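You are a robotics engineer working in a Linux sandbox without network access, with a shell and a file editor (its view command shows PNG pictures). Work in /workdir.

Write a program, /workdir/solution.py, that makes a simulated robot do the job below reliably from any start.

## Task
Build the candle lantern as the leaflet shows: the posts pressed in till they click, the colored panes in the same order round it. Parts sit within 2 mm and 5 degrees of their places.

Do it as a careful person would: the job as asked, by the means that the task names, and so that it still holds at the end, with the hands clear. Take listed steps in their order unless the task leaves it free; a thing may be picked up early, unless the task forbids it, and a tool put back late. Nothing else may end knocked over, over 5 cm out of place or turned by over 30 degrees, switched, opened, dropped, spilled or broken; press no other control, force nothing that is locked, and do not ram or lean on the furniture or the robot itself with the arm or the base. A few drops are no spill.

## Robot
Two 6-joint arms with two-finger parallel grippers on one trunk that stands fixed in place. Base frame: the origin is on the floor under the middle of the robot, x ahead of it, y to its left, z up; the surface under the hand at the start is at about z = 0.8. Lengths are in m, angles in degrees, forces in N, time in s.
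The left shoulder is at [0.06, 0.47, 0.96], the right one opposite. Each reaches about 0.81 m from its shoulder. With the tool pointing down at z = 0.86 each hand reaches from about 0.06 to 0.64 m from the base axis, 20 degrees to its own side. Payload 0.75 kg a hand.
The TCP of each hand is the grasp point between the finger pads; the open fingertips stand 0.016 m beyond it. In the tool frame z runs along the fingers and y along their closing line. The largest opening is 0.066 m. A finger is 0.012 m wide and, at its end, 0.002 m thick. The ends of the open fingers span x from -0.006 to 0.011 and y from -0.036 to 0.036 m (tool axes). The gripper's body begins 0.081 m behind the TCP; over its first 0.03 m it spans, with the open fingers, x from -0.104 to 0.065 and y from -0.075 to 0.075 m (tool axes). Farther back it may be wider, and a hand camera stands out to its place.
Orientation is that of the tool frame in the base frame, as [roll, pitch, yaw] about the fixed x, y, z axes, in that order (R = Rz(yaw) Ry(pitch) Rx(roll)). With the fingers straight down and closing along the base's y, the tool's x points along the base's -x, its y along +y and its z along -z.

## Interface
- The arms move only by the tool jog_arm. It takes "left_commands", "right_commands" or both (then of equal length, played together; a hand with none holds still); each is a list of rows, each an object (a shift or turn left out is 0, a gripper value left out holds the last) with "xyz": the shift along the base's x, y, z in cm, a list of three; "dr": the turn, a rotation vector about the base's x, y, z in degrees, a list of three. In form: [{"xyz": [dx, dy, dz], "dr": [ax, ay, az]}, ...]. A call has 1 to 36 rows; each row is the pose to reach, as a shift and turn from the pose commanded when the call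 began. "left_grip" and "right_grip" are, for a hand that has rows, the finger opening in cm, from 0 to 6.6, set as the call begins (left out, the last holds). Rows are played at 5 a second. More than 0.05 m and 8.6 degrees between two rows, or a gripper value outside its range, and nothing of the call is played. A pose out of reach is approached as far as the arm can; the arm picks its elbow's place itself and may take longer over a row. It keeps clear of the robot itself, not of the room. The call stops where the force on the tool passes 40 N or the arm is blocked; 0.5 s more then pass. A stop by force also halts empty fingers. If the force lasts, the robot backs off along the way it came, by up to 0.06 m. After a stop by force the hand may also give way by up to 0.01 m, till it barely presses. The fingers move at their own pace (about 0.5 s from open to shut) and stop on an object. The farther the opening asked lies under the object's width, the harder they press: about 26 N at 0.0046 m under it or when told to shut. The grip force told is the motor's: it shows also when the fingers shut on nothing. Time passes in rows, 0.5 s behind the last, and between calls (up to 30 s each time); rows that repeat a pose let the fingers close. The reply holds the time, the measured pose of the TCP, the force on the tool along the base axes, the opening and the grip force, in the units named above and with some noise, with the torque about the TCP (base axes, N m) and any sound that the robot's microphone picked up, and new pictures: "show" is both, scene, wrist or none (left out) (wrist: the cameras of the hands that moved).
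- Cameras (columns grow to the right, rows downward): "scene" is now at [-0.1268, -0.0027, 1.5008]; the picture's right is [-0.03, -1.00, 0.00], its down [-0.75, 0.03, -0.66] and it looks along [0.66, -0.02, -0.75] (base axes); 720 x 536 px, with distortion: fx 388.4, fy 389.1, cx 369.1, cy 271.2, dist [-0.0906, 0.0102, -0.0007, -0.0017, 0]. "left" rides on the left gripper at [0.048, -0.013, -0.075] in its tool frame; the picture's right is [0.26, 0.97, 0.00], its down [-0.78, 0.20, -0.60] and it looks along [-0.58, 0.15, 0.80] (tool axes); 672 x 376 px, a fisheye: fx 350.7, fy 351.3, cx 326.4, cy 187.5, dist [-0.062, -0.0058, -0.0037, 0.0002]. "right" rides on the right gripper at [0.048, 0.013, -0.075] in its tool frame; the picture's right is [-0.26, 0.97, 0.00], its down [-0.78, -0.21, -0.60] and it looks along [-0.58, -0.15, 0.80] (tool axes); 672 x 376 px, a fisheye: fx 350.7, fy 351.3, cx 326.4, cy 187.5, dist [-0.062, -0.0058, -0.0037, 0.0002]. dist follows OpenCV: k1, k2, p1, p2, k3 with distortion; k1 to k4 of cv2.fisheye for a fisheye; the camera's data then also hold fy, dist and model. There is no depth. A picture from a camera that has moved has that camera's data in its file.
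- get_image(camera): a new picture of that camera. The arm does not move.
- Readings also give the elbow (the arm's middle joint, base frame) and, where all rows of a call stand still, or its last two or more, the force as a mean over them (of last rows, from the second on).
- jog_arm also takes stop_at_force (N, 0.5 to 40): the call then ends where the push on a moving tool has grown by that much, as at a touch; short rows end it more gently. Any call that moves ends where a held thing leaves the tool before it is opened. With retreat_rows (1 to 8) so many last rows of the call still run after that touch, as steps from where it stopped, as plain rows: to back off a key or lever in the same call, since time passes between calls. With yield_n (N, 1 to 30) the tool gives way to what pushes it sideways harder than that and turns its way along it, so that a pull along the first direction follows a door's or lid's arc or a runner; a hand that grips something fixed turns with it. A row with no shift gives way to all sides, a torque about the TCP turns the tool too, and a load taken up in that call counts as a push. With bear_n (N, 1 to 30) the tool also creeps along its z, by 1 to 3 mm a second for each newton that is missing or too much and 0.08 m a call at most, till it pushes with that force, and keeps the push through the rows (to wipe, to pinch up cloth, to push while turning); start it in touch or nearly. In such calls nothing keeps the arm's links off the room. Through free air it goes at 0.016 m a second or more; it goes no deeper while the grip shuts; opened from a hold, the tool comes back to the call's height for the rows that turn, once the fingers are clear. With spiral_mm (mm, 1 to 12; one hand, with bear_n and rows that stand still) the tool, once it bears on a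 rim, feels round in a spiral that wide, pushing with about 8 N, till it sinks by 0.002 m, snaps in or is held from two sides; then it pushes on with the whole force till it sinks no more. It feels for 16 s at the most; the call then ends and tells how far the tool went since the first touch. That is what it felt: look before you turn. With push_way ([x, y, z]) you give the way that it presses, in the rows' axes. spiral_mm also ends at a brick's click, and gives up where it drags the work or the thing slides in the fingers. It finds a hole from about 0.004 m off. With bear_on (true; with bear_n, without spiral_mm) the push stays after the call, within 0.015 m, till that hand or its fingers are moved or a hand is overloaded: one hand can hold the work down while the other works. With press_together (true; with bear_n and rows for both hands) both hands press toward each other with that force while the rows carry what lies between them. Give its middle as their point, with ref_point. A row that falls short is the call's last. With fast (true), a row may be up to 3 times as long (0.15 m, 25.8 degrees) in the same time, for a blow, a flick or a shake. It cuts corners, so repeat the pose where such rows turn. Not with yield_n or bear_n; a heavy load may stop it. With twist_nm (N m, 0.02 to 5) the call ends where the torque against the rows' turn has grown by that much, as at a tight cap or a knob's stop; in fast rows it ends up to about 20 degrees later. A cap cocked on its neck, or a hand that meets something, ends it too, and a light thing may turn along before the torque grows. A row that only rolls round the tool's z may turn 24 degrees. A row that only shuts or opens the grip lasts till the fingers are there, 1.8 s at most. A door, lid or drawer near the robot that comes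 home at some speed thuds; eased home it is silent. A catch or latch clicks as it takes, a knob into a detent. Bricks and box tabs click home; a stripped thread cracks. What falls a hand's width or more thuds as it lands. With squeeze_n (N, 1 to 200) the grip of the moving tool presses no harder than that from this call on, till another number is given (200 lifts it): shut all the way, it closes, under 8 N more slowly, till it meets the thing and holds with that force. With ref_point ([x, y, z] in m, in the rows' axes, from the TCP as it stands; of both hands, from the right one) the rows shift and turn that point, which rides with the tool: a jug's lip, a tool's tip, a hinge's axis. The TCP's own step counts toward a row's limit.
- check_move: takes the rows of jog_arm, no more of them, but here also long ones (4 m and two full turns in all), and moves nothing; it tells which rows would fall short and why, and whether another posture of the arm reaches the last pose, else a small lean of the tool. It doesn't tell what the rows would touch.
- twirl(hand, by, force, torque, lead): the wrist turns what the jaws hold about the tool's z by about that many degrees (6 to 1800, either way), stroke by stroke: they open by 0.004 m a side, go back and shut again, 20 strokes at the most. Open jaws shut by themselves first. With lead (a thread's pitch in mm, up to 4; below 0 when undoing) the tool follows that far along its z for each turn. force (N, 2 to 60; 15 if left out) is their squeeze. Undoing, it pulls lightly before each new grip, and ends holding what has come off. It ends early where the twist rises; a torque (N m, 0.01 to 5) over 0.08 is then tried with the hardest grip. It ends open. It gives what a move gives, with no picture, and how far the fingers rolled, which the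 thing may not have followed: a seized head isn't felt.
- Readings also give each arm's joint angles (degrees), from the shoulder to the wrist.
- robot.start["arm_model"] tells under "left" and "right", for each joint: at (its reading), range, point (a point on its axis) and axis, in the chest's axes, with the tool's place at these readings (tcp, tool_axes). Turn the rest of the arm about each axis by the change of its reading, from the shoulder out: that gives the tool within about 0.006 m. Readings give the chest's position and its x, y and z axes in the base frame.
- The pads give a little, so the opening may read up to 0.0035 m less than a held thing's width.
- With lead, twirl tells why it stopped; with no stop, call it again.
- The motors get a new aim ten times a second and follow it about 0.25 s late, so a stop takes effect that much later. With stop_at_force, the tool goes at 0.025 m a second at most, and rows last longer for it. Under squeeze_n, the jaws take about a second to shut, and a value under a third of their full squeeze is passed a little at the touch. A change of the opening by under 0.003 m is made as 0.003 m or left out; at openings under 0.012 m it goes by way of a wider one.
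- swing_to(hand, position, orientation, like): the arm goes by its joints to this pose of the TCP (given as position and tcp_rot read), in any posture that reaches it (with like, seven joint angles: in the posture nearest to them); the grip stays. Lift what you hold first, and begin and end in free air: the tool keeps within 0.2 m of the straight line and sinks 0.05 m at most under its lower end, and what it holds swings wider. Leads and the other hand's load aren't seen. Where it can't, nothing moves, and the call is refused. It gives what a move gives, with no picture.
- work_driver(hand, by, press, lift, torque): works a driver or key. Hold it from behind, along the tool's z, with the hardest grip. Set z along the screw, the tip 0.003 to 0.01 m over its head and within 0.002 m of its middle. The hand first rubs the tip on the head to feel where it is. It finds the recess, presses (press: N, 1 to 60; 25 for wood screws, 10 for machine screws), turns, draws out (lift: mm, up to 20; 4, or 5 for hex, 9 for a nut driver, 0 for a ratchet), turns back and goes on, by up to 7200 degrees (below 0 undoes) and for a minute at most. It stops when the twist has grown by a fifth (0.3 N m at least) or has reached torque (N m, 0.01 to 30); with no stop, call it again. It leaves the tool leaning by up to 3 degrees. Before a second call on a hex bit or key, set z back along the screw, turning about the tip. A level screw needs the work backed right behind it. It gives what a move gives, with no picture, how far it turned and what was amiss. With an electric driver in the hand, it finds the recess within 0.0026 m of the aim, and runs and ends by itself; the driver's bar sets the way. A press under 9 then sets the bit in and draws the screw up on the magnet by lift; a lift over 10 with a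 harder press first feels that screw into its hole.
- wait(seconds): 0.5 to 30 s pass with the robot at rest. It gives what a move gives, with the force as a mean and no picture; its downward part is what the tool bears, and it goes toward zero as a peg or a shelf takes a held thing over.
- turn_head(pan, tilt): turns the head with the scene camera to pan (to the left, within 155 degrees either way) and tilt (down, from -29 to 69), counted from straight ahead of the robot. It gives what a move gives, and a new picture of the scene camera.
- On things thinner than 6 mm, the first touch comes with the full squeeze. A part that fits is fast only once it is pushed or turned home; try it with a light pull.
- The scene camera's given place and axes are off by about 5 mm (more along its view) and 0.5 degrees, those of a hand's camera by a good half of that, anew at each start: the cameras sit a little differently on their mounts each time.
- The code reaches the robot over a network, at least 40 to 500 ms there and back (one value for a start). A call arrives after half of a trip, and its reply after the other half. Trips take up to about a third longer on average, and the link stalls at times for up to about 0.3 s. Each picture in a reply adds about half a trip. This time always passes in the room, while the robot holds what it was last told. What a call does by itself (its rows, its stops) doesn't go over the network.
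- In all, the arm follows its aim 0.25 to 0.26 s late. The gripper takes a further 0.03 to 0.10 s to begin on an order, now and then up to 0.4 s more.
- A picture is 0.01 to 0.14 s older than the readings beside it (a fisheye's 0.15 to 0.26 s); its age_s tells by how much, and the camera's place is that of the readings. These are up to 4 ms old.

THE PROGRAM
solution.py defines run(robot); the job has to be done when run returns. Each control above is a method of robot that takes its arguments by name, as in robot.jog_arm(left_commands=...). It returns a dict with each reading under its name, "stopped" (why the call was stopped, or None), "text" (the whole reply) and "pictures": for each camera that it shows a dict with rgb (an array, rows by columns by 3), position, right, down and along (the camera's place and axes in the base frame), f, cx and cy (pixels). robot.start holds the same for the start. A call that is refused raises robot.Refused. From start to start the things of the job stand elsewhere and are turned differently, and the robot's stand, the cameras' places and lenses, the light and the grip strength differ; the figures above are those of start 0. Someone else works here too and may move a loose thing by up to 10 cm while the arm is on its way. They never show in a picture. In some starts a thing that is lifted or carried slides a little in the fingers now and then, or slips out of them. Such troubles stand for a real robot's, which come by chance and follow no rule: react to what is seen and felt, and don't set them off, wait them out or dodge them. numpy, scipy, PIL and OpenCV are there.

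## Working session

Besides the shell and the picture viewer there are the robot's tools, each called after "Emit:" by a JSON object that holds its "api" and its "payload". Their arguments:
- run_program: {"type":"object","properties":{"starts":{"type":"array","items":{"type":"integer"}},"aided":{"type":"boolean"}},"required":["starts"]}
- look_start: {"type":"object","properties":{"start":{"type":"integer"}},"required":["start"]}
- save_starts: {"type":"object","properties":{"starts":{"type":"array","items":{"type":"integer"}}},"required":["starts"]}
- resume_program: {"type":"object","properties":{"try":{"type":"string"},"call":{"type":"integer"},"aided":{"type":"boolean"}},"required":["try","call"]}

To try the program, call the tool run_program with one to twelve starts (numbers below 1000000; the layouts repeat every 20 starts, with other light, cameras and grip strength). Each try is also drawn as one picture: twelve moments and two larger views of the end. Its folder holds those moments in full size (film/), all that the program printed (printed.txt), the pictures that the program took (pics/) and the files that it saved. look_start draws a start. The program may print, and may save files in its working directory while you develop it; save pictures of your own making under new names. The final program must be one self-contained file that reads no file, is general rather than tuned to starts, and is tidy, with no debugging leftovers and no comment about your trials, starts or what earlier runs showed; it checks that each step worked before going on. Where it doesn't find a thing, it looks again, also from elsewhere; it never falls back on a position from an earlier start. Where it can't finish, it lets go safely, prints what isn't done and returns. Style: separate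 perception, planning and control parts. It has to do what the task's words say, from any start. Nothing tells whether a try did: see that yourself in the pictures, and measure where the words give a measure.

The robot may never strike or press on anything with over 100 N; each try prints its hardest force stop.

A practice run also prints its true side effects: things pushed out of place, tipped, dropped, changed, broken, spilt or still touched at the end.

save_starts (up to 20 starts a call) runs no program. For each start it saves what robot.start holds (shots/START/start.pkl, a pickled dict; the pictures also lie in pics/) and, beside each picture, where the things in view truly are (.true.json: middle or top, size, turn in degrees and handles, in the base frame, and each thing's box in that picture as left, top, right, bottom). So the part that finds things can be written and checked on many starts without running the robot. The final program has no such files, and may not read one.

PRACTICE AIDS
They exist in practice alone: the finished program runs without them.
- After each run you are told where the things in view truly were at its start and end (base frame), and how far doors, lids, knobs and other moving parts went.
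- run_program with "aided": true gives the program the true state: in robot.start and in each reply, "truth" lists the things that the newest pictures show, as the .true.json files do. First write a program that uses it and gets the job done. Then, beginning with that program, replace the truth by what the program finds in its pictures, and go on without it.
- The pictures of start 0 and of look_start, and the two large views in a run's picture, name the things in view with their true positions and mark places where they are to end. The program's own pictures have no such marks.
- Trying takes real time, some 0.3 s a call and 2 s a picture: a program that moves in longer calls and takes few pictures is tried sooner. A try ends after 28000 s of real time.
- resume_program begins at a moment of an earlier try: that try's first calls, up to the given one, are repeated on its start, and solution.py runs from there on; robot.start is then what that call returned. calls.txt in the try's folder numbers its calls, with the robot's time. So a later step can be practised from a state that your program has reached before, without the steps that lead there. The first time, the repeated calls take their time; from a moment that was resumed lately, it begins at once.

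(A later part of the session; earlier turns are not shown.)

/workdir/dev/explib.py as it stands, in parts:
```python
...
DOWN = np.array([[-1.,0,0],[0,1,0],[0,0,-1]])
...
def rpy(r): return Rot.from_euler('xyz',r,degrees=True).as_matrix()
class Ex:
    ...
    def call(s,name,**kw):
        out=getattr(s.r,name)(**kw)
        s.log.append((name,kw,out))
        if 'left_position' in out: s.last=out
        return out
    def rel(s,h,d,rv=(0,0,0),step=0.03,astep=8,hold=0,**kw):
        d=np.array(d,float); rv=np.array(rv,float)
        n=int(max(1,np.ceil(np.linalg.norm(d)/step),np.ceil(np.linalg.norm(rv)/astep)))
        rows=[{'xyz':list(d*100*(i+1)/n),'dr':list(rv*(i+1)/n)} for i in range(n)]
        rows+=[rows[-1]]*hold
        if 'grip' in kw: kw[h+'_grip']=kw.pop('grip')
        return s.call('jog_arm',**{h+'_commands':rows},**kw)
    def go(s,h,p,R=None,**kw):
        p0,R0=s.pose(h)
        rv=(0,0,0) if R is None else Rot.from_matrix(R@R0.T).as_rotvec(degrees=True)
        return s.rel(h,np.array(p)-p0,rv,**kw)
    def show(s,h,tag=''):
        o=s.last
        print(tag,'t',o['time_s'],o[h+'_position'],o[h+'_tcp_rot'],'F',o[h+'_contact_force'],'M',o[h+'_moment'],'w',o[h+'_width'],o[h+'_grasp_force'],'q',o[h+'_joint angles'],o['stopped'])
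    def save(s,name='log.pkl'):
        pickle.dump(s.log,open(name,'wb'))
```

```bash
cd /workdir; ls -R runs/002_start0 | head -80; cut -c1-400 runs/002_start0/printed.txt; cat runs/002_start0/calls.txt | cut -c1-200
```

```text
runs/002_start0:
calls.txt
film
film.png
log.pkl
pics
printed.txt
solution.py

runs/002_start0/film:
00_0s.png
01_6s.png
02_6s.png
03_11s.png
04_11s.png
05_16s.png
06_16s.png
07_23s.png
08_23s.png
09_24s.png
10_24s.png
11_25s.png

runs/002_start0/pics:
000_left.json
000_left.png
000_right.json
000_right.png
000_scene.json
000_scene.png
001_right.json
001_right.png
002_right.json
002_right.png
003_right.json
003_right.png
004_right.json
004_right.png
006_right.json
006_right.png
007_right.json
007_right.png
008_right.json
008_right.png
011_right.json
011_right.png
012_left.json
012_left.png
014_left.json
014_left.png
015_left.json
015_left.png
017_left.json
017_left.png
019_left.json
019_left.png
019_scene.json
019_scene.png
/workdir/runs/002_start0 ['.link', 'solution.py', 'printed.txt', 'pics']
time_s: 1.0
left_position: [0.3303, 0.1265, 1.0124]
left_tcp_rot: [179.1, -0.8, 179.8]
left_contact_force: [-0.1, -0.4, 1.0]
left_moment: [0.03, 0.08, 0.02]
left_width: 0.0661
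left_grasp_force: 0.1
left_joint angles: [51.8, 16.4, 0.0, 77.2, 0.1, 87.7, 51.5]
left_elbow: [0.1482, 0.3581, 1.2311]
right_position: [0.3574, -0.1867, 1.0929]
right_tcp_rot: [-179.3, 14.0, -179.6]
right_contact_force: [1.5, 2.4, -0.9]
right_moment: [0.02, 0.07, -0.06]
right_width: 0.0661
right_grasp_force: 0.0
right_joint angles: [48.9, 4.0, 0.0, 79.9, -10.9, 87.3, 48.1]
right_elbow: [0.113, -0.409, 1.255]
right joints allow a turn about the tool's z of: [120.0, -220.0]
chest position: [-0.0002, -0.0001, 0.96]
chest axes: [[1.0, 0.0, 0.0], [0.0, 1.0, 0.0], [0.0, 0.0, 1.0]]
head pan, tilt: [-1.9, 49.0]
dict_keys(['stopped', 'text', 'time_s', 'left_position', 'left_tcp_rot', 'left_contact_force', 'left_moment', 'left_width', 'left_grasp_force', 'left_joint angles', 'left_elbow', 'right_position', 'right_tcp_rot', 'right_contact_force', 'right_moment', 'right_width', 'right_grasp_force', 'right_joint angles', 'right_elbow', "right joints allow a turn about the tool's z of", 'chest position', 'ches
 t 2.5 [0.4319, -0.1263, 1.0329] [179.6, 25.2, 180.0] F [-4.6, -6.4, -2.6] M [-0.05, 0.06, 0.01] w 0.0661 0.1 q [50.0, 17.5, 0.0, 75.3, -19.8, 71.2, 53.7] None
 t 4.4 [0.4313, -0.275, 1.0311] [179.5, 25.4, 179.8] F [4.3, 3.5, 1.2] M [-0.03, 0.03, -0.09] w 0.0661 0.0 q [34.1, -2.0, 0.0, 101.6, -15.7, 59.6, 39.6] None
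 t 5.9 [0.4686, -0.206, 1.0793] [-179.9, 24.9, -179.9] F [-4.9, -4.4, -2.6] M [0.06, -0.01, 0.06] w 0.0661 0.1 q [39.2, 11.7, 0.0, 74.6, -16.0, 74.6, 40.8] None
 t 7.5 [0.4718, -0.2935, 1.0805] [-179.9, 24.6, 180.0] F [5.1, 3.6, 2.8] M [-0.06, 0.07, -0.05] w 0.0661 0.1 q [28.3, 2.6, 0.0, 86.4, -12.2, 69.5, 30.4] None
 t 9.9 [0.3, -0.1942, 1.0071] [179.7, 1.5, 179.8] F [-1.5, -1.6, 0.4] M [0.04, -0.04, 0.09] w 0.0661 0.0 q [49.5, 1.3, 0.0, 98.7, -0.9, 78.9, 49.8] None
 t 11.4 [0.2703, -0.1896, 0.9036] [180.0, 0.1, -180.0] F [0.5, 0.2, 2.6] M [-0.06, -0.01, 0.11] w 0.0661 0.1 q [53.2, 5.8, 0.0, 114.0, -0.1, 60.1, 53.2] None
 t 12.9 [0.2666, -0.1935, 0.986] [-178.7, -0.9, 179.8] F [1.1, -0.5, -2.5] M [0.0, -0.07, 0.06] w 0.0661 0.0 q [53.2, 0.1, 0.0, 104.2, 0.0, 77.3, 53.4] None
 t 14.5 [0.2705, -0.3167, 0.9601] [178.9, 0.0, -179.9] F [4.0, 3.5, 0.3] M [-0.03, 0.1, -0.07] w 0.0661 0.1 q [35.4, -15.5, 0.0, 126.0, 0.9, 68.9, 34.9] None
 t 16.4 [0.4021, 0.2743, 1.0182] [-179.8, -0.5, -179.7] F [6.4, -3.3, 1.8] M [0.09, 0.05, 0.1] w 0.0661 0.2 q [29.5, 7.3, 0.0, 88.8, 0.5, 84.3, 29.7] None
 t 17.7 [0.4175, 0.273, 0.9677] [-179.3, 0.5, 179.9] F [0.3, -0.5, 3.3] M [-0.01, 0.05, 0.11] w 0.0661 0.1 q [28.7, 10.9, 0.0, 93.7, 0.5, 74.7, 28.4] None
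 t 19.0 [0.362, 0.2788, 0.8968] [179.7, -0.5, 179.8] F [5.9, -3.3, 0.2] M [-0.03, 0.08, -0.07] w 0.0661 0.2 q [32.3, 8.1, 0.0, 112.4, 0.0, 60.2, 32.1] None
 t 20.5 [0.3378, 0.2743, 0.9939] [179.3, -0.7, 180.0] F [-1.5, 0.9, -3.5] M [-0.08, 0.0, -0.07] w 0.0661 0.0 q [35.3, -1.6, 0.0, 104.7, -0.2, 78.0, 35.2] None
 t 23.0 [0.32, 0.0207, 0.9221] [179.9, 0.8, 179.9] F [-4.0, 8.0, -1.3] M [-0.08, 0.03, -0.07] w 0.0661 0.1 q [60.2, 35.3, 0.0, 64.0, -0.8, 80.4, 60.2] None
 t 24.4 [0.3387, 0.0131, 0.8637] [-179.6, 0.9, 180.0] F [-1.6, 0.2, 1.5] M [0.08, -0.02, 0.09] w 0.0661 0.2 q [58.8, 41.6, 0.0, 64.2, -0.5, 73.5, 58.9] None
{'stopped': None, 'text': 'left hand would fall short: row 1 (row 1: the arm is stretched; short by 0.172 m and 0.0 degrees; no clear posture reaches the last pose from here)', 'left hand would fall short': 'row 1 (row 1: the arm is stretched; short by 0.172 m and 0.0 degrees; no clear posture reaches the last pose from here)', 'truth': [{'name': 'lantern plinth', 'centre': [0.378, 0.016, 0.809], 
1 1.0 s jog_arm
2 2.5 s jog_arm
3 4.4 s jog_arm
4 5.9 s jog_arm
5 7.5 s jog_arm
6 9.9 s jog_arm
7 11.4 s jog_arm
8 12.9 s jog_arm
9 14.5 s jog_arm
10 16.4 s jog_arm
11 17.7 s jog_arm
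12 19.0 s jog_arm
13 20.5 s jog_arm
14 23.0 s jog_arm
15 24.4 s jog_arm
16 24.7 s check_move
```

View /workdir/runs/002_start0/film.png

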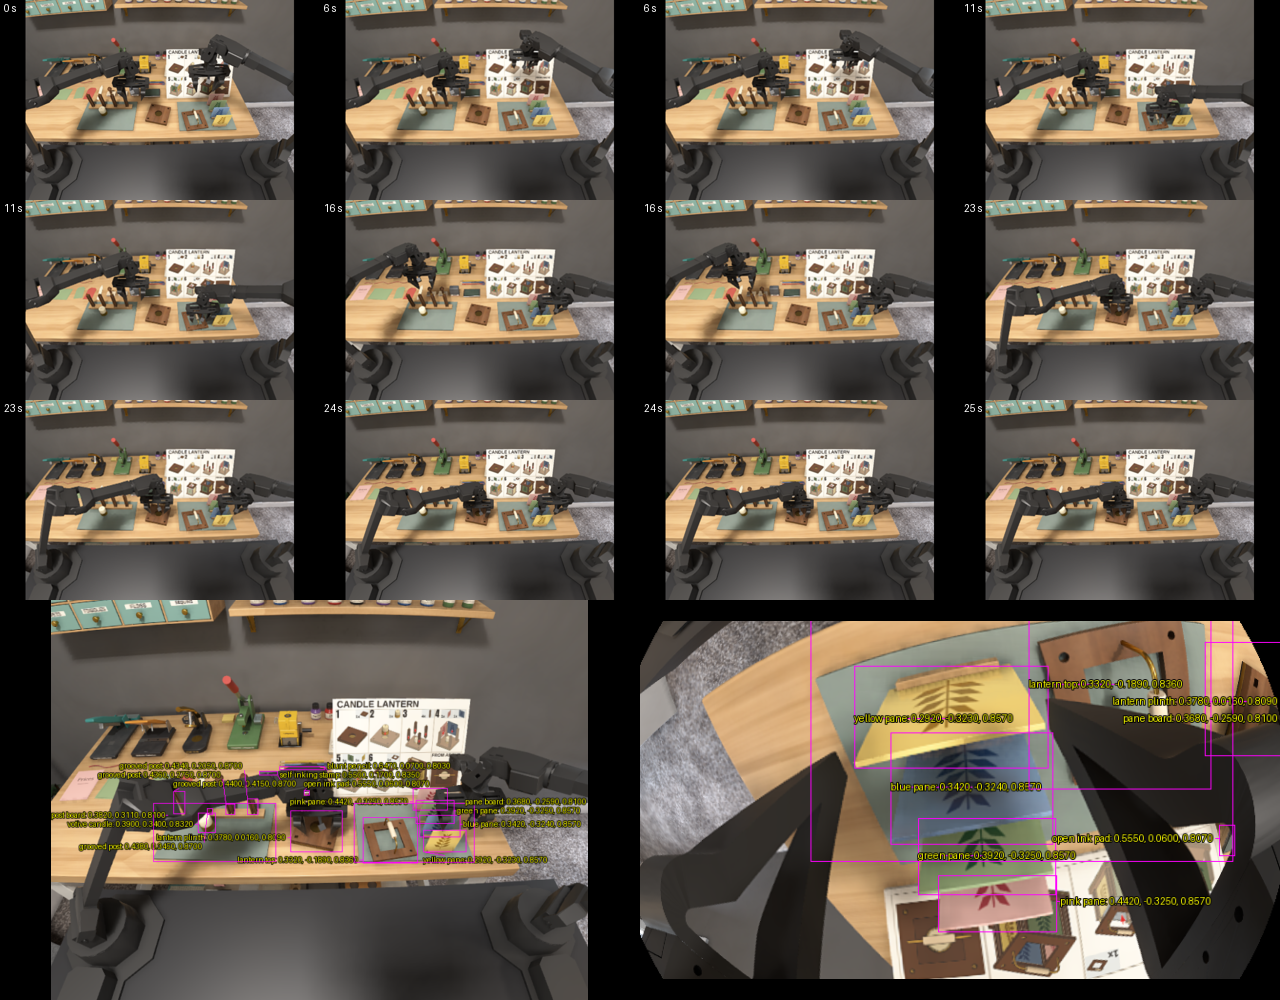

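```bash
cd /workdir; cat > dev/mont.py <<'EOF'
import sys, cv2, numpy as np
# usage: mont.py out cols scale rot files...
out,cols,scale,rot=sys.argv[1],int(sys.argv[2]),float(sys.argv[3]),int(sys.argv[4])
ims=[]
for f in sys.argv[5:]:
    im=cv2.imread(f)
    if rot and 'scene' not in f: im=im[::-1,::-1].copy()
    im=cv2.resize(im,None,fx=scale,fy=scale,interpolation=cv2.INTER_CUBIC if scale>1 else cv2.INTER_AREA)
    cv2.putText(im,f.split('/')[-1][:-4],(4,14),0,0.5,(0,0,255),1)
    ims.append(im)
H=max(i.shape[0] for i in ims);W=max(i.shape[1] for i in ims)
rows=-(-len(ims)//cols)
M=np.zeros((rows*H,cols*W,3),np.uint8)
for k,im in enumerate(ims):
    r,c=divmod(k,cols); M[r*H:r*H+im.shape[0],c*W:c*W+im.shape[1]]=im
cv2.imwrite(out,M)
EOF
P=runs/002_start0/pics; python3 dev/mont.py tmp/a.png 2 1.3 1 $P/002_right.png $P/003_right.png $P/004_right.png $P/006_right.png; python3 dev/mont.py tmp/b.png 2 1.2 1 $P/007_right.png $P/008_right.png $P/011_right.png $P/012_left.png $P/014_left.png $P/015_left.png $P/017_left.png $P/019_left.png
```

```text
(no output)
```

View /workdir/tmp/a.png

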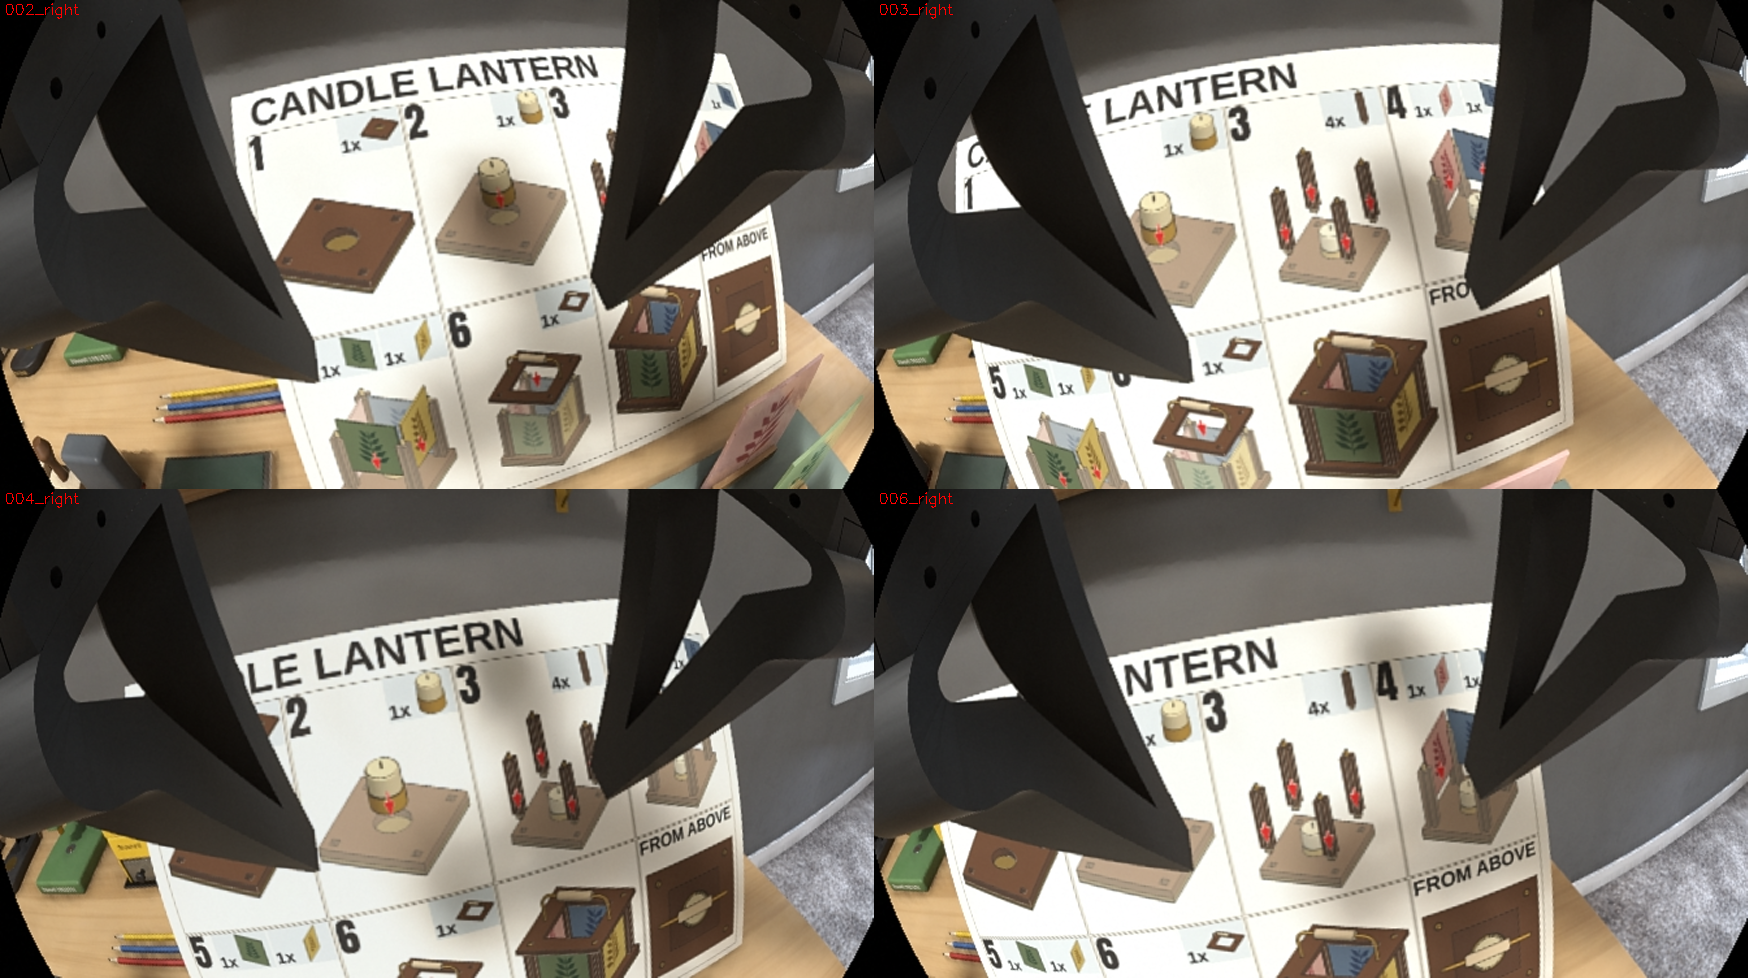

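View /workdir/tmp/b.png

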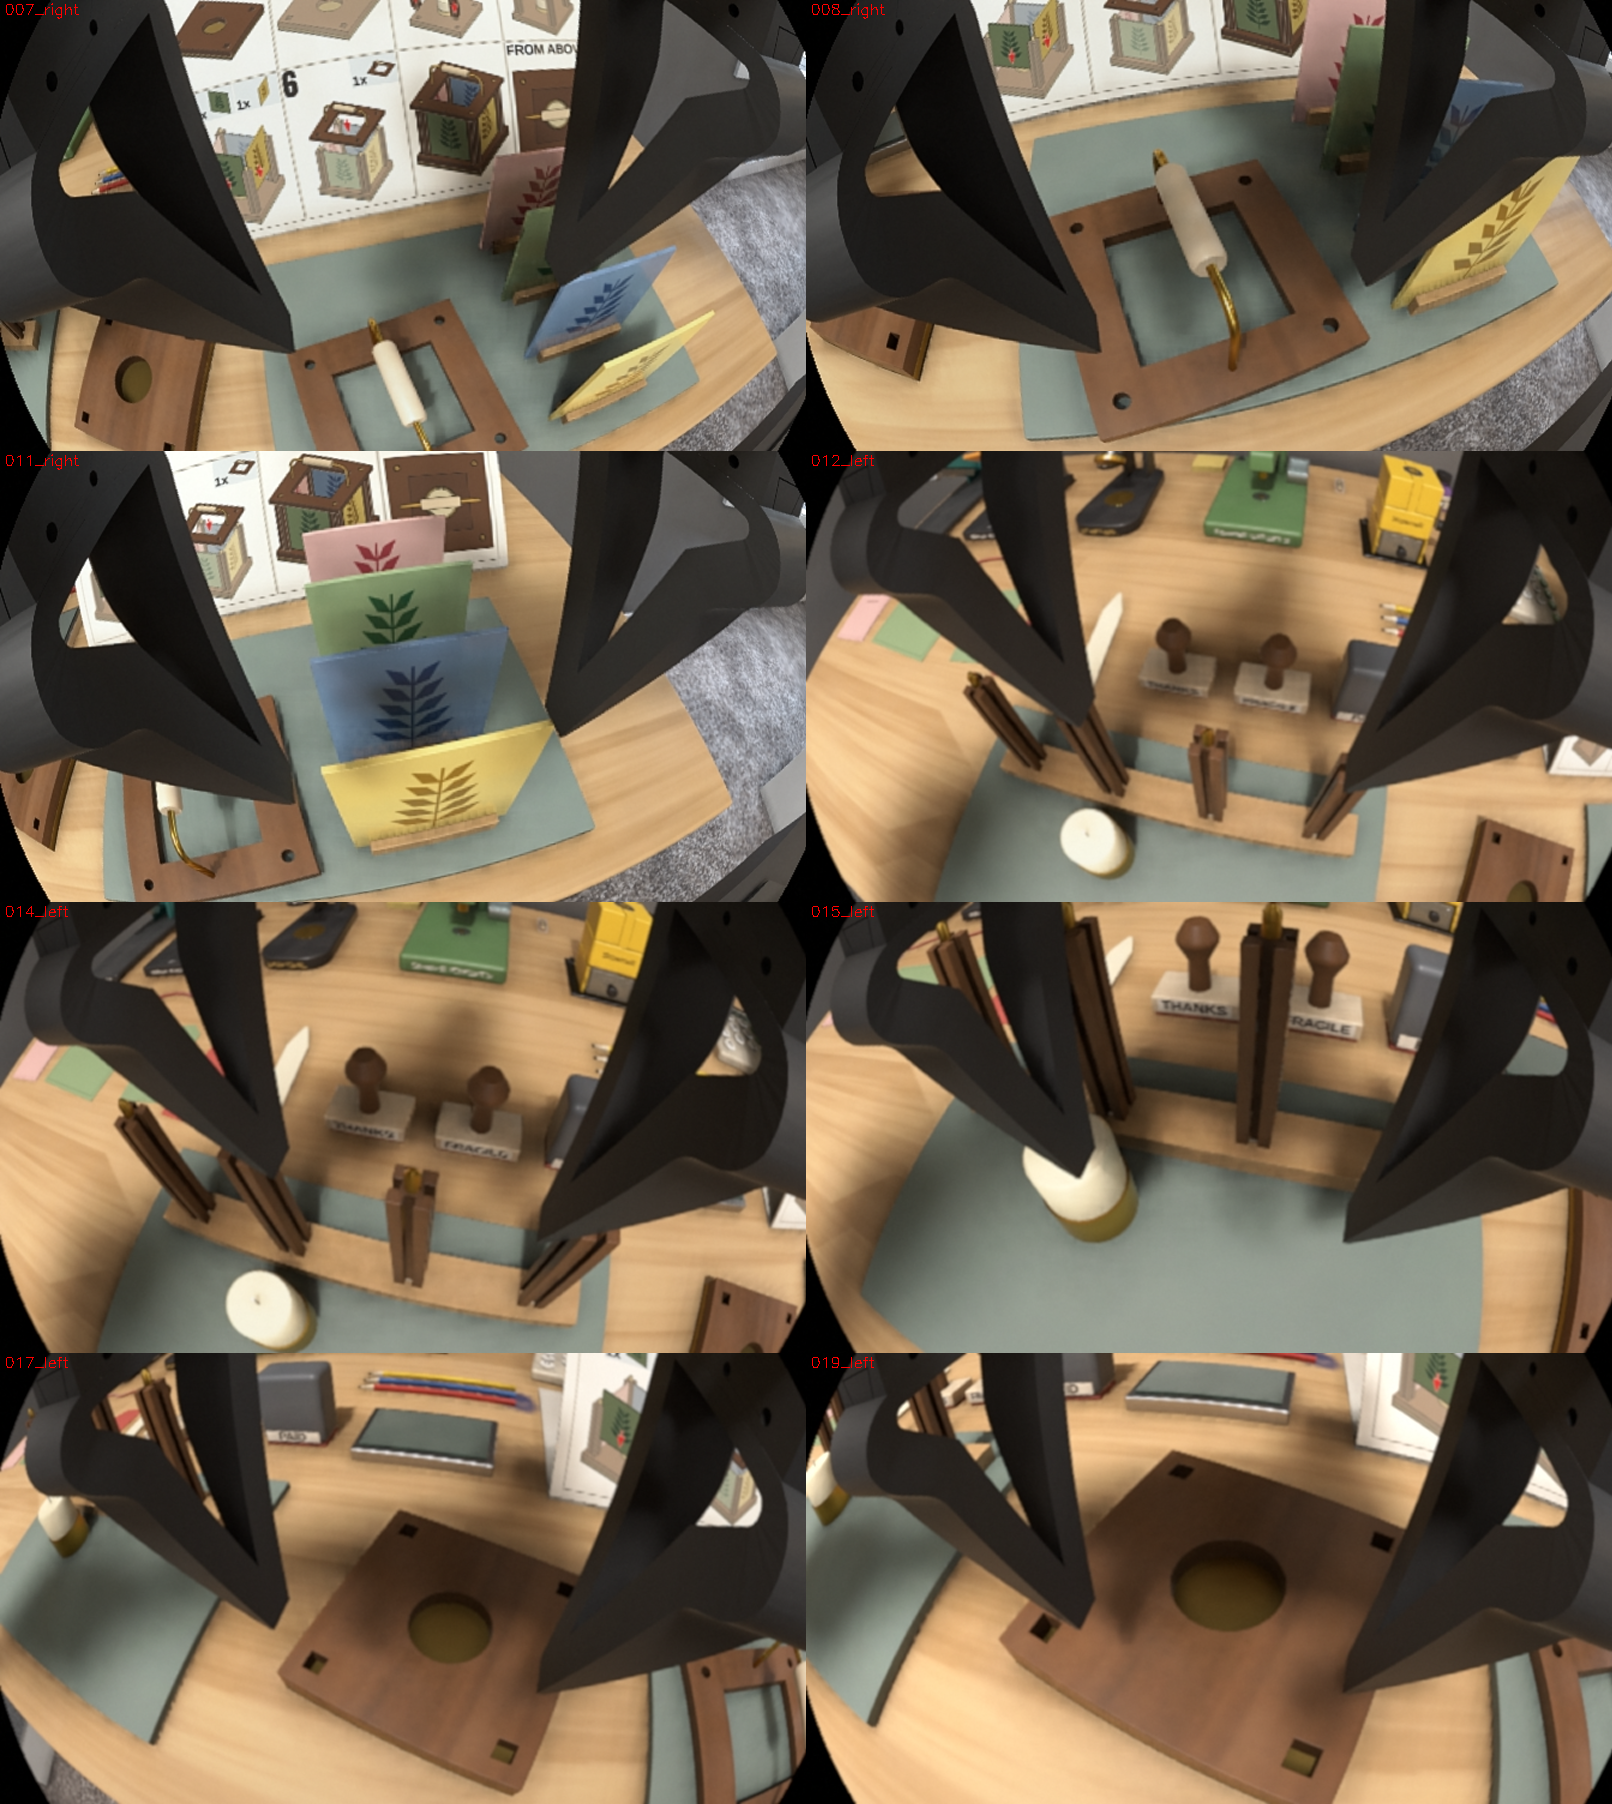

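```bash
cd /workdir
cat > dev/e2.py <<'EOF'
def run(robot):
    e=Ex(robot)
    try:
        e.go('right',[0.30,-0.40,1.08],DOWN)
        e.go('left',[0.36,0.06,1.0],DOWN); e.show('left')
        for k in range(3): e.rel('left',[0,0,0]); e.show('left','zero')
        e.call('wait',seconds=3); e.show('left','wait')
        for ax in range(3):
            for sgn,n in ((1,10),(-1,14),(1,10)):
                for k in range(n):
                    d=np.zeros(3); d[ax]=sgn*0.0015
                    e.rel('left',d); e.show('left',f'{ax}{sgn:+d}')
        for ax in range(3):
            for sgn,n in ((1,6),(-1,8),(1,2)):
                for k in range(n):
                    d=np.zeros(3); d[ax]=sgn*0.5
                    e.rel('left',[0,0,0],d); e.show('left',f'r{ax}{sgn:+d}')
    finally:
        e.save()
EOF
cat dev/explib.py dev/e2.py > solution.py
```

```text
(no output)
```

Emit:
{"api": "run_program", "payload": {"starts": [0]}}

```text
start 0: the program ran to its end; ended at 135 s after 156 calls; force stops 0; side effects: none; picture: runs/003_start0/film.png
truly, at the start (base frame, m): lantern plinth middle [0.378, 0.016, 0.809], turned 165.0 degrees; votive candle middle [0.39, 0.34, 0.832], turned 149.0 degrees; blue pane middle [0.342, -0.324, 0.857], turned -91.0 degrees; pink pane middle [0.442, -0.325, 0.857], turned -91.0 degrees; yellow pane middle [0.292, -0.323, 0.857], turned -91.0 degrees; green pane middle [0.392, -0.325, 0.857], turned -91.0 degrees; lantern top middle [0.332, -0.189, 0.836], turned -172.0 degrees; grooved post middle [0.44, 0.415, 0.87], turned -92.0 degrees; grooved post middle [0.438, 0.345, 0.87], turned -92.0 degrees; grooved post middle [0.436, 0.275, 0.87], turned -92.0 degrees; grooved post middle [0.434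, 0.205, 0.87], turned -92.0 degrees; post board middle [0.382, 0.311, 0.81], turned -92.0 degrees; self-inking stamp middle [0.55, 0.17, 0.835], turned -90.0 degrees; pane board middle [0.368, -0.259, 0.81], turned -91.0 degrees; open ink pad middle [0.555, 0.06, 0.807], turned -90.0 degrees; rubber stamp middle [0.55, 0.25, 0.834], turned -90.0 degrees
truly, at the end (base frame, m): lantern plinth middle [0.378, 0.016, 0.809], turned 165.0 degrees; votive candle middle [0.39, 0.34, 0.832], turned 149.0 degrees; blue pane middle [0.342, -0.324, 0.857], turned -91.0 degrees; pink pane middle [0.442, -0.325, 0.857], turned -91.0 degrees; yellow pane middle [0.292, -0.323, 0.857], turned -91.0 degrees; green pane middle [0.392, -0.325, 0.857], turned -91.0 degrees; lantern top middle [0.332, -0.189, 0.836], turned -172.0 degrees; grooved post middle [0.44, 0.415, 0.87], turned -92.0 degrees; grooved post middle [0.438, 0.345, 0.87], turned -92.0 degrees; grooved post middle [0.436, 0.275, 0.87], turned -92.0 degrees; grooved post middle [0.434, 0.205, 0.87], turned -92.0 degrees; self-inking stamp middle [0.55, 0.17, 0.835], turned -90.0 degrees; open ink pad middle [0.555, 0.06, 0.807], turned -90.0 degrees; post board middle [0.382, 0.311, 0.81], turned -92.0 degrees; rubber stamp middle [0.55, 0.25, 0.834], turned -90.0 degrees; pane board middle [0.368, -0.259, 0.81], turned -91.0 degrees
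] w 0.0661 0.1 q [52.5, 32.1, 0.0, 54.2, -0.2, 94.3, 52.2] None
r2+1 t 123.4 [0.3683, 0.069, 1.0024] [179.2, -0.5, -179.6] F [0.1, -0.5, -2.1] M [-0.03, -0.1, -0.08] w 0.0661 0.1 q [52.5, 32.1, 0.0, 54.2, -0.1, 94.7, 52.8] None
r2+1 t 124.3 [0.3693, 0.0676, 1.0018] [179.6, -0.2, -179.0] F [4.3, -5.5, 0.8] M [0.05, -0.05, -0.1] w 0.0661 0.1 q [52.5, 32.1, 0.0, 54.2, -0.1, 94.1, 53.5] None
r2+1 t 125.2 [0.3682, 0.0683, 1.0019] [179.3, -0.5, -178.4] F [-0.5, 1.2, -2.2] M [-0.06, -0.04, -0.13] w 0.0661 0.1 q [52.5, 32.1, 0.0, 54.2, 0.1, 94.6, 54.0] None
r2+1 t 126.0 [0.3682, 0.0688, 1.0021] [179.2, -0.5, -177.8] F [-1.3, 2.9, -2.6] M [-0.09, -0.04, -0.07] w 0.0661 0.2 q [52.5, 32.1, 0.0, 54.2, 0.0, 94.7, 54.6] None
r2+1 t 126.8 [0.3682, 0.0688, 1.0023] [179.2, -0.5, -177.8] F [-1.1, 2.8, -2.5] M [-0.07, -0.02, -0.09] w 0.0661 0.0 q [52.5, 32.1, 0.0, 54.2, 0.0, 94.7, 54.7] None
r2-1 t 127.7 [0.3683, 0.0686, 1.0027] [179.2, -0.5, -177.8] F [-1.0, 3.6, -2.3] M [-0.1, -0.03, -0.05] w 0.0661 0.1 q [52.5, 32.1, 0.0, 54.2, 0.0, 94.7, 54.7] None
r2-1 t 128.5 [0.3685, 0.0687, 1.0028] [179.2, -0.4, -177.8] F [-1.5, 2.1, -3.9] M [-0.08, 0.02, 0.01] w 0.0661 0.1 q [52.5, 32.1, 0.0, 54.1, -0.1, 94.7, 54.7] None
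r2-1 t 129.3 [0.3687, 0.0688, 1.003] [179.2, -0.3, -178.0] F [-0.2, 0.9, -1.0] M [0.04, 0.05, 0.09] w 0.0661 0.1 q [52.5, 32.1, 0.0, 54.1, -0.2, 94.7, 54.5] None
r2-1 t 130.2 [0.3681, 0.0679, 1.003] [179.6, -0.5, -178.9] F [2.3, -2.8, 0.2] M [0.08, 0.06, 0.05] w 0.0661 0.0 q [52.5, 32.1, 0.0, 54.1, 0.2, 94.5, 53.6] None
r2-1 t 131.1 [0.369, 0.0676, 1.0032] [179.7, -0.2, -179.1] F [3.9, -4.5, 1.6] M [0.03, 0.08, 0.1] w 0.0661 0.0 q [52.5, 32.0, 0.0, 54.1, 0.0, 94.2, 53.3] None
r2-1 t 131.9 [0.3687, 0.0676, 1.0027] [179.7, -0.3, -179.9] F [5.1, -7.7, 2.0] M [0.07, -0.01, 0.07] w 0.0661 0.0 q [52.5, 32.0, 0.0, 54.2, 0.1, 94.2, 52.5] None
r2-1 t 132.7 [0.3681, 0.0682, 1.0026] [179.5, -0.5, 179.8] F [-1.4, 1.1, -2.4] M [-0.06, -0.1, 0.07] w 0.0661 0.0 q [52.5, 32.0, 0.0, 54.2, 0.1, 94.5, 52.2] None
r2-1 t 133.6 [0.3683, 0.0684, 1.0027] [179.5, -0.4, 179.6] F [-1.1, 0.5, -0.8] M [0.07, 0.08, 0.06] w 0.0661 0.0 q [52.5, 32.0, 0.0, 54.2, 0.1, 94.5, 52.0] None
r2+1 t 134.4 [0.3684, 0.0684, 1.0028] [179.5, -0.4, 179.6] F [0.0, 0.6, -1.3] M [0.01, 0.08, 0.11] w 0.0661 0.0 q [52.5, 32.0, 0.0, 54.2, 0.1, 94.5, 52.0] None
r2+1 t 135.2 [0.3688, 0.068, 1.003] [179.5, -0.3, 179.8] F [2.4, -2.8, -0.4] M [0.05, 0.11, -0.08] w 0.0661 0.0 q [52.5, 32.0, 0.0, 54.2, 0.0, 94.3, 52.2] None
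```

```bash
cd /workdir; cat > dev/kin0.py <<'EOF'
import numpy as np
from scipy.spatial.transform import Rotation as Rot
IDX=[0,1,3,4,5,6]
class Kin:
    def __init__(s,m,chest=(0,0,0.96)):
        s.q0=np.radians(np.array(m['at'])[IDX]); s.p=np.array(m['point'])[IDX]+chest
        s.a=np.array(m['axis'])[IDX]; s.a/=np.linalg.norm(s.a,axis=1)[:,None]
        s.t=np.array(m['tcp'])+chest; s.R=Rot.from_matrix(np.array(m['tool_axes']).T).as_matrix()
    def fk(s,q,jac=False):
        R=np.eye(3); t=np.zeros(3); A=[];P=[]
        for i in range(6):
            A.append(R@s.a[i]); P.append(R@s.p[i]+t)
            Ri=Rot.from_rotvec(s.a[i]*(q[i]-s.q0[i])).as_matrix()
            t=t+R@(s.p[i]-Ri@s.p[i]); R=R@Ri
        p=R@s.t+t
        if not jac: return p,R@s.R
        J=np.array([np.r_[np.cross(a,p-o),a] for a,o in zip(A,P)]).T
        return p,R@s.R,J
    def ik(s,p,R,q):
        q=np.array(q,float)
        for _ in range(50):
            p1,R1,J=s.fk(q,True)
            e=np.r_[p-p1,Rot.from_matrix(R@R1.T).as_rotvec()]
            if np.abs(e).max()<1e-7: break
            d=np.linalg.solve(J.T@J+1e-8*np.eye(6),J.T@e); q+=d*min(1,0.3/np.abs(d).max())
        return q
EOF
cat > dev/an2.py <<'EOF'
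import sys,pickle; sys.path.insert(0,'dev')
from kin0 import *; from explib import rpy
import matplotlib; matplotlib.use('Agg'); import matplotlib.pyplot as plt
log=pickle.load(open(sys.argv[1]+'/log.pkl','rb')); h='left'
st=log[0][2]; K=Kin(st['arm_model'][h])
p=np.array(st[h+'_position']); R=rpy(st[h+'_tcp_rot'])
C=[];M=[];PC=[];PM=[];F=[]
for name,kw,o in log[1:]:
    if name=='jog_arm' and h+'_commands' in kw:
        r=kw[h+'_commands'][-1]; p=p+np.array(r['xyz'])/100; R=Rot.from_rotvec(r['dr'],degrees=True).as_matrix()@R
    q=np.radians(np.array(o[h+'_joint angles'])[IDX])
    qm=K.ik(np.array(o[h+'_position']),rpy(o[h+'_tcp_rot']),q)
    C.append(K.ik(p,R,q)); M.append(qm); PC.append(p); PM.append(o[h+'_position'])
    F.append(K.fk(q,True)[2].T@np.r_[o[h+'_contact_force'],o[h+'_moment']])
C=np.degrees(C)[1:];M=np.degrees(M)[1:];PC=np.array(PC)[1:];PM=np.array(PM)[1:];F=np.array(F)[1:]
f,a=plt.subplots(5,3,figsize=(18,16)); a=a.ravel()
for i in range(6): a[i].plot(C[:,i],'.-');a[i].plot(M[:,i],'.-');a[i].grid(); a[9+i].plot(C[:,i]-M[:,i],F[:,i],'.');a[9+i].grid()
for i in range(3): a[6+i].plot(PC[:,i],'.-');a[6+i].plot(PM[:,i],'.-');a[6+i].grid()
plt.tight_layout();plt.savefig('tmp/a.png',dpi=90)
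EOF
python3 dev/an2.py runs/003_start0; head -8 runs/003_start0/printed.txt
```

```text
 t 3.5 [0.3601, 0.0629, 0.9988] [179.8, -0.1, 179.8] F [-6.1, 8.0, -2.4] M [-0.06, -0.03, -0.08] w 0.0661 0.1 q [53.6, 31.3, 0.0, 56.2, 0.0, 92.7, 53.4] None
zero t 4.3 [0.3602, 0.0622, 0.9993] [179.9, 0.0, 179.8] F [-5.6, 8.9, -3.1] M [-0.09, -0.02, -0.11] w 0.0661 0.1 q [53.6, 31.4, 0.0, 55.9, 0.0, 92.9, 53.4] None
zero t 5.1 [0.3602, 0.0621, 0.9993] [179.9, 0.0, 179.8] F [-5.6, 7.7, -2.2] M [-0.08, 0.01, -0.08] w 0.0661 0.0 q [53.6, 31.4, 0.0, 55.8, 0.0, 92.9, 53.4] None
zero t 6.0 [0.3603, 0.062, 0.9994] [179.9, 0.0, 179.8] F [-4.8, 8.3, -2.2] M [-0.09, -0.01, -0.08] w 0.0661 0.0 q [53.6, 31.4, 0.0, 55.8, 0.0, 92.9, 53.4] None
wait t 9.6 [0.3605, 0.0618, 0.9997] [179.9, 0.0, 179.8] F [-4.2, 7.1, -1.7] M [-0.05, 0.03, -0.08] w 0.0661 0.2 q [53.7, 31.5, 0.0, 55.7, 0.0, 92.9, 53.4] None
0+1 t 10.4 [0.3606, 0.0612, 0.9987] [179.8, -0.1, 179.8] F [-5.7, 8.2, -3.1] M [-0.07, -0.02, -0.06] w 0.0661 0.2 q [53.7, 31.7, 0.0, 55.5, 0.0, 93.0, 53.4] None
0+1 t 11.2 [0.3607, 0.0611, 0.9988] [179.8, -0.1, 179.8] F [-7.4, 7.7, -3.5] M [-0.06, 0.0, 0.02] w 0.0661 0.0 q [53.7, 31.8, 0.0, 55.4, 0.0, 93.0, 53.4] None
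0+1 t 12.1 [0.3614, 0.0604, 0.9988] [179.8, -0.1, 179.8] F [-6.0, 8.5, -3.6] M [-0.04, 0.02, 0.05] w 0.0661 0.0 q [53.7, 32.0, 0.0, 55.0, 0.0, 93.2, 53.4] NoneTraceback (most recent call last):
  File "/workdir/dev/an2.py", line 3, in <module>
    import matplotlib; matplotlib.use('Agg'); import matplotlib.pyplot as plt
    ^^^^^^^^^^^^^^^^^
ModuleNotFoundError: No module named 'matplotlib'
```

```bash
cd /workdir; pip list 2>/dev/null; cat > dev/plot.py <<'EOF'
import numpy as np, cv2
COL=[(200,80,0),(0,100,255),(0,160,0),(0,0,200),(160,0,160),(120,120,0),(0,0,0)]
def panel(series,title='',w=520,h=300,line=True):
    im=np.full((h,w,3),255,np.uint8)
    S=[(np.arange(len(s)),np.asarray(s,float)) if not isinstance(s,tuple) else (np.asarray(s[0],float),np.asarray(s[1],float)) for s in series]
    x0=min(np.nanmin(s[0]) for s in S);x1=max(np.nanmax(s[0]) for s in S);y0=min(np.nanmin(s[1]) for s in S);y1=max(np.nanmax(s[1]) for s in S)
    if y1-y0<1e-9:y1=y0+1
    if x1-x0<1e-9:x1=x0+1
    X=lambda x:int(55+(x-x0)/(x1-x0)*(w-65)); Y=lambda y:int(h-22-(y-y0)/(y1-y0)*(h-42))
    def ticks(a,b):
        st=10**np.floor(np.log10((b-a)/4)); st*= [m for m in (1,2,5,10) if (b-a)/(st*m)<=8][0]
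        return np.arange(np.ceil(a/st)*st,b+1e-12,st)
    for t in ticks(y0,y1): cv2.line(im,(55,Y(t)),(w-10,Y(t)),(220,220,220)); cv2.putText(im,f'{t:.5g}' if abs(t)>1e-9 else '0',(2,Y(t)+4),0,0.38,(0,0,0))
    for t in ticks(x0,x1): cv2.line(im,(X(t),20),(X(t),h-22),(220,220,220)); cv2.putText(im,f'{t:.4g}' if abs(t)>1e-9 else '0',(X(t)-10,h-6),0,0.38,(0,0,0))
    for k,(xs,ys) in enumerate(S):
        P=[(X(a),Y(b)) for a,b in zip(xs,ys) if np.isfinite(a+b)]
        if line: cv2.polylines(im,[np.array(P)],False,COL[k%7],1,cv2.LINE_AA)
        for p in P: cv2.circle(im,p,1 if line else 2,COL[k%7],-1)
    cv2.putText(im,title,(60,14),0,0.5,(0,0,0))
    return im
def grid(ps,cols,out):
    ps=list(ps)
    while len(ps)%cols: ps.append(np.full_like(ps[0],255))
    cv2.imwrite(out,np.vstack([np.hstack(ps[i:i+cols]) for i in range(0,len(ps),cols)]))
EOF
python3 - <<'EOF'
s=open('/workdir/dev/an2.py').read()
s=s.replace("import matplotlib; matplotlib.use('Agg'); import matplotlib.pyplot as plt","from plot import *")
s=s[:s.index('f,a=plt')]+'''grid([panel([C[:,i],M[:,i]],f'q{i}') for i in range(6)]+[panel([PC[:,i],PM[:,i]],'xyz'[i]) for i in range(3)]+[panel([(C[:,i]-M[:,i],F[:,i])],f'tau{i}',line=False) for i in range(6)],3,'tmp/a.png')\n'''
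open('/workdir/dev/an2.py','w').write(s)
EOF
python3 dev/an2.py runs/003_start0
```

```text
(no output)
```

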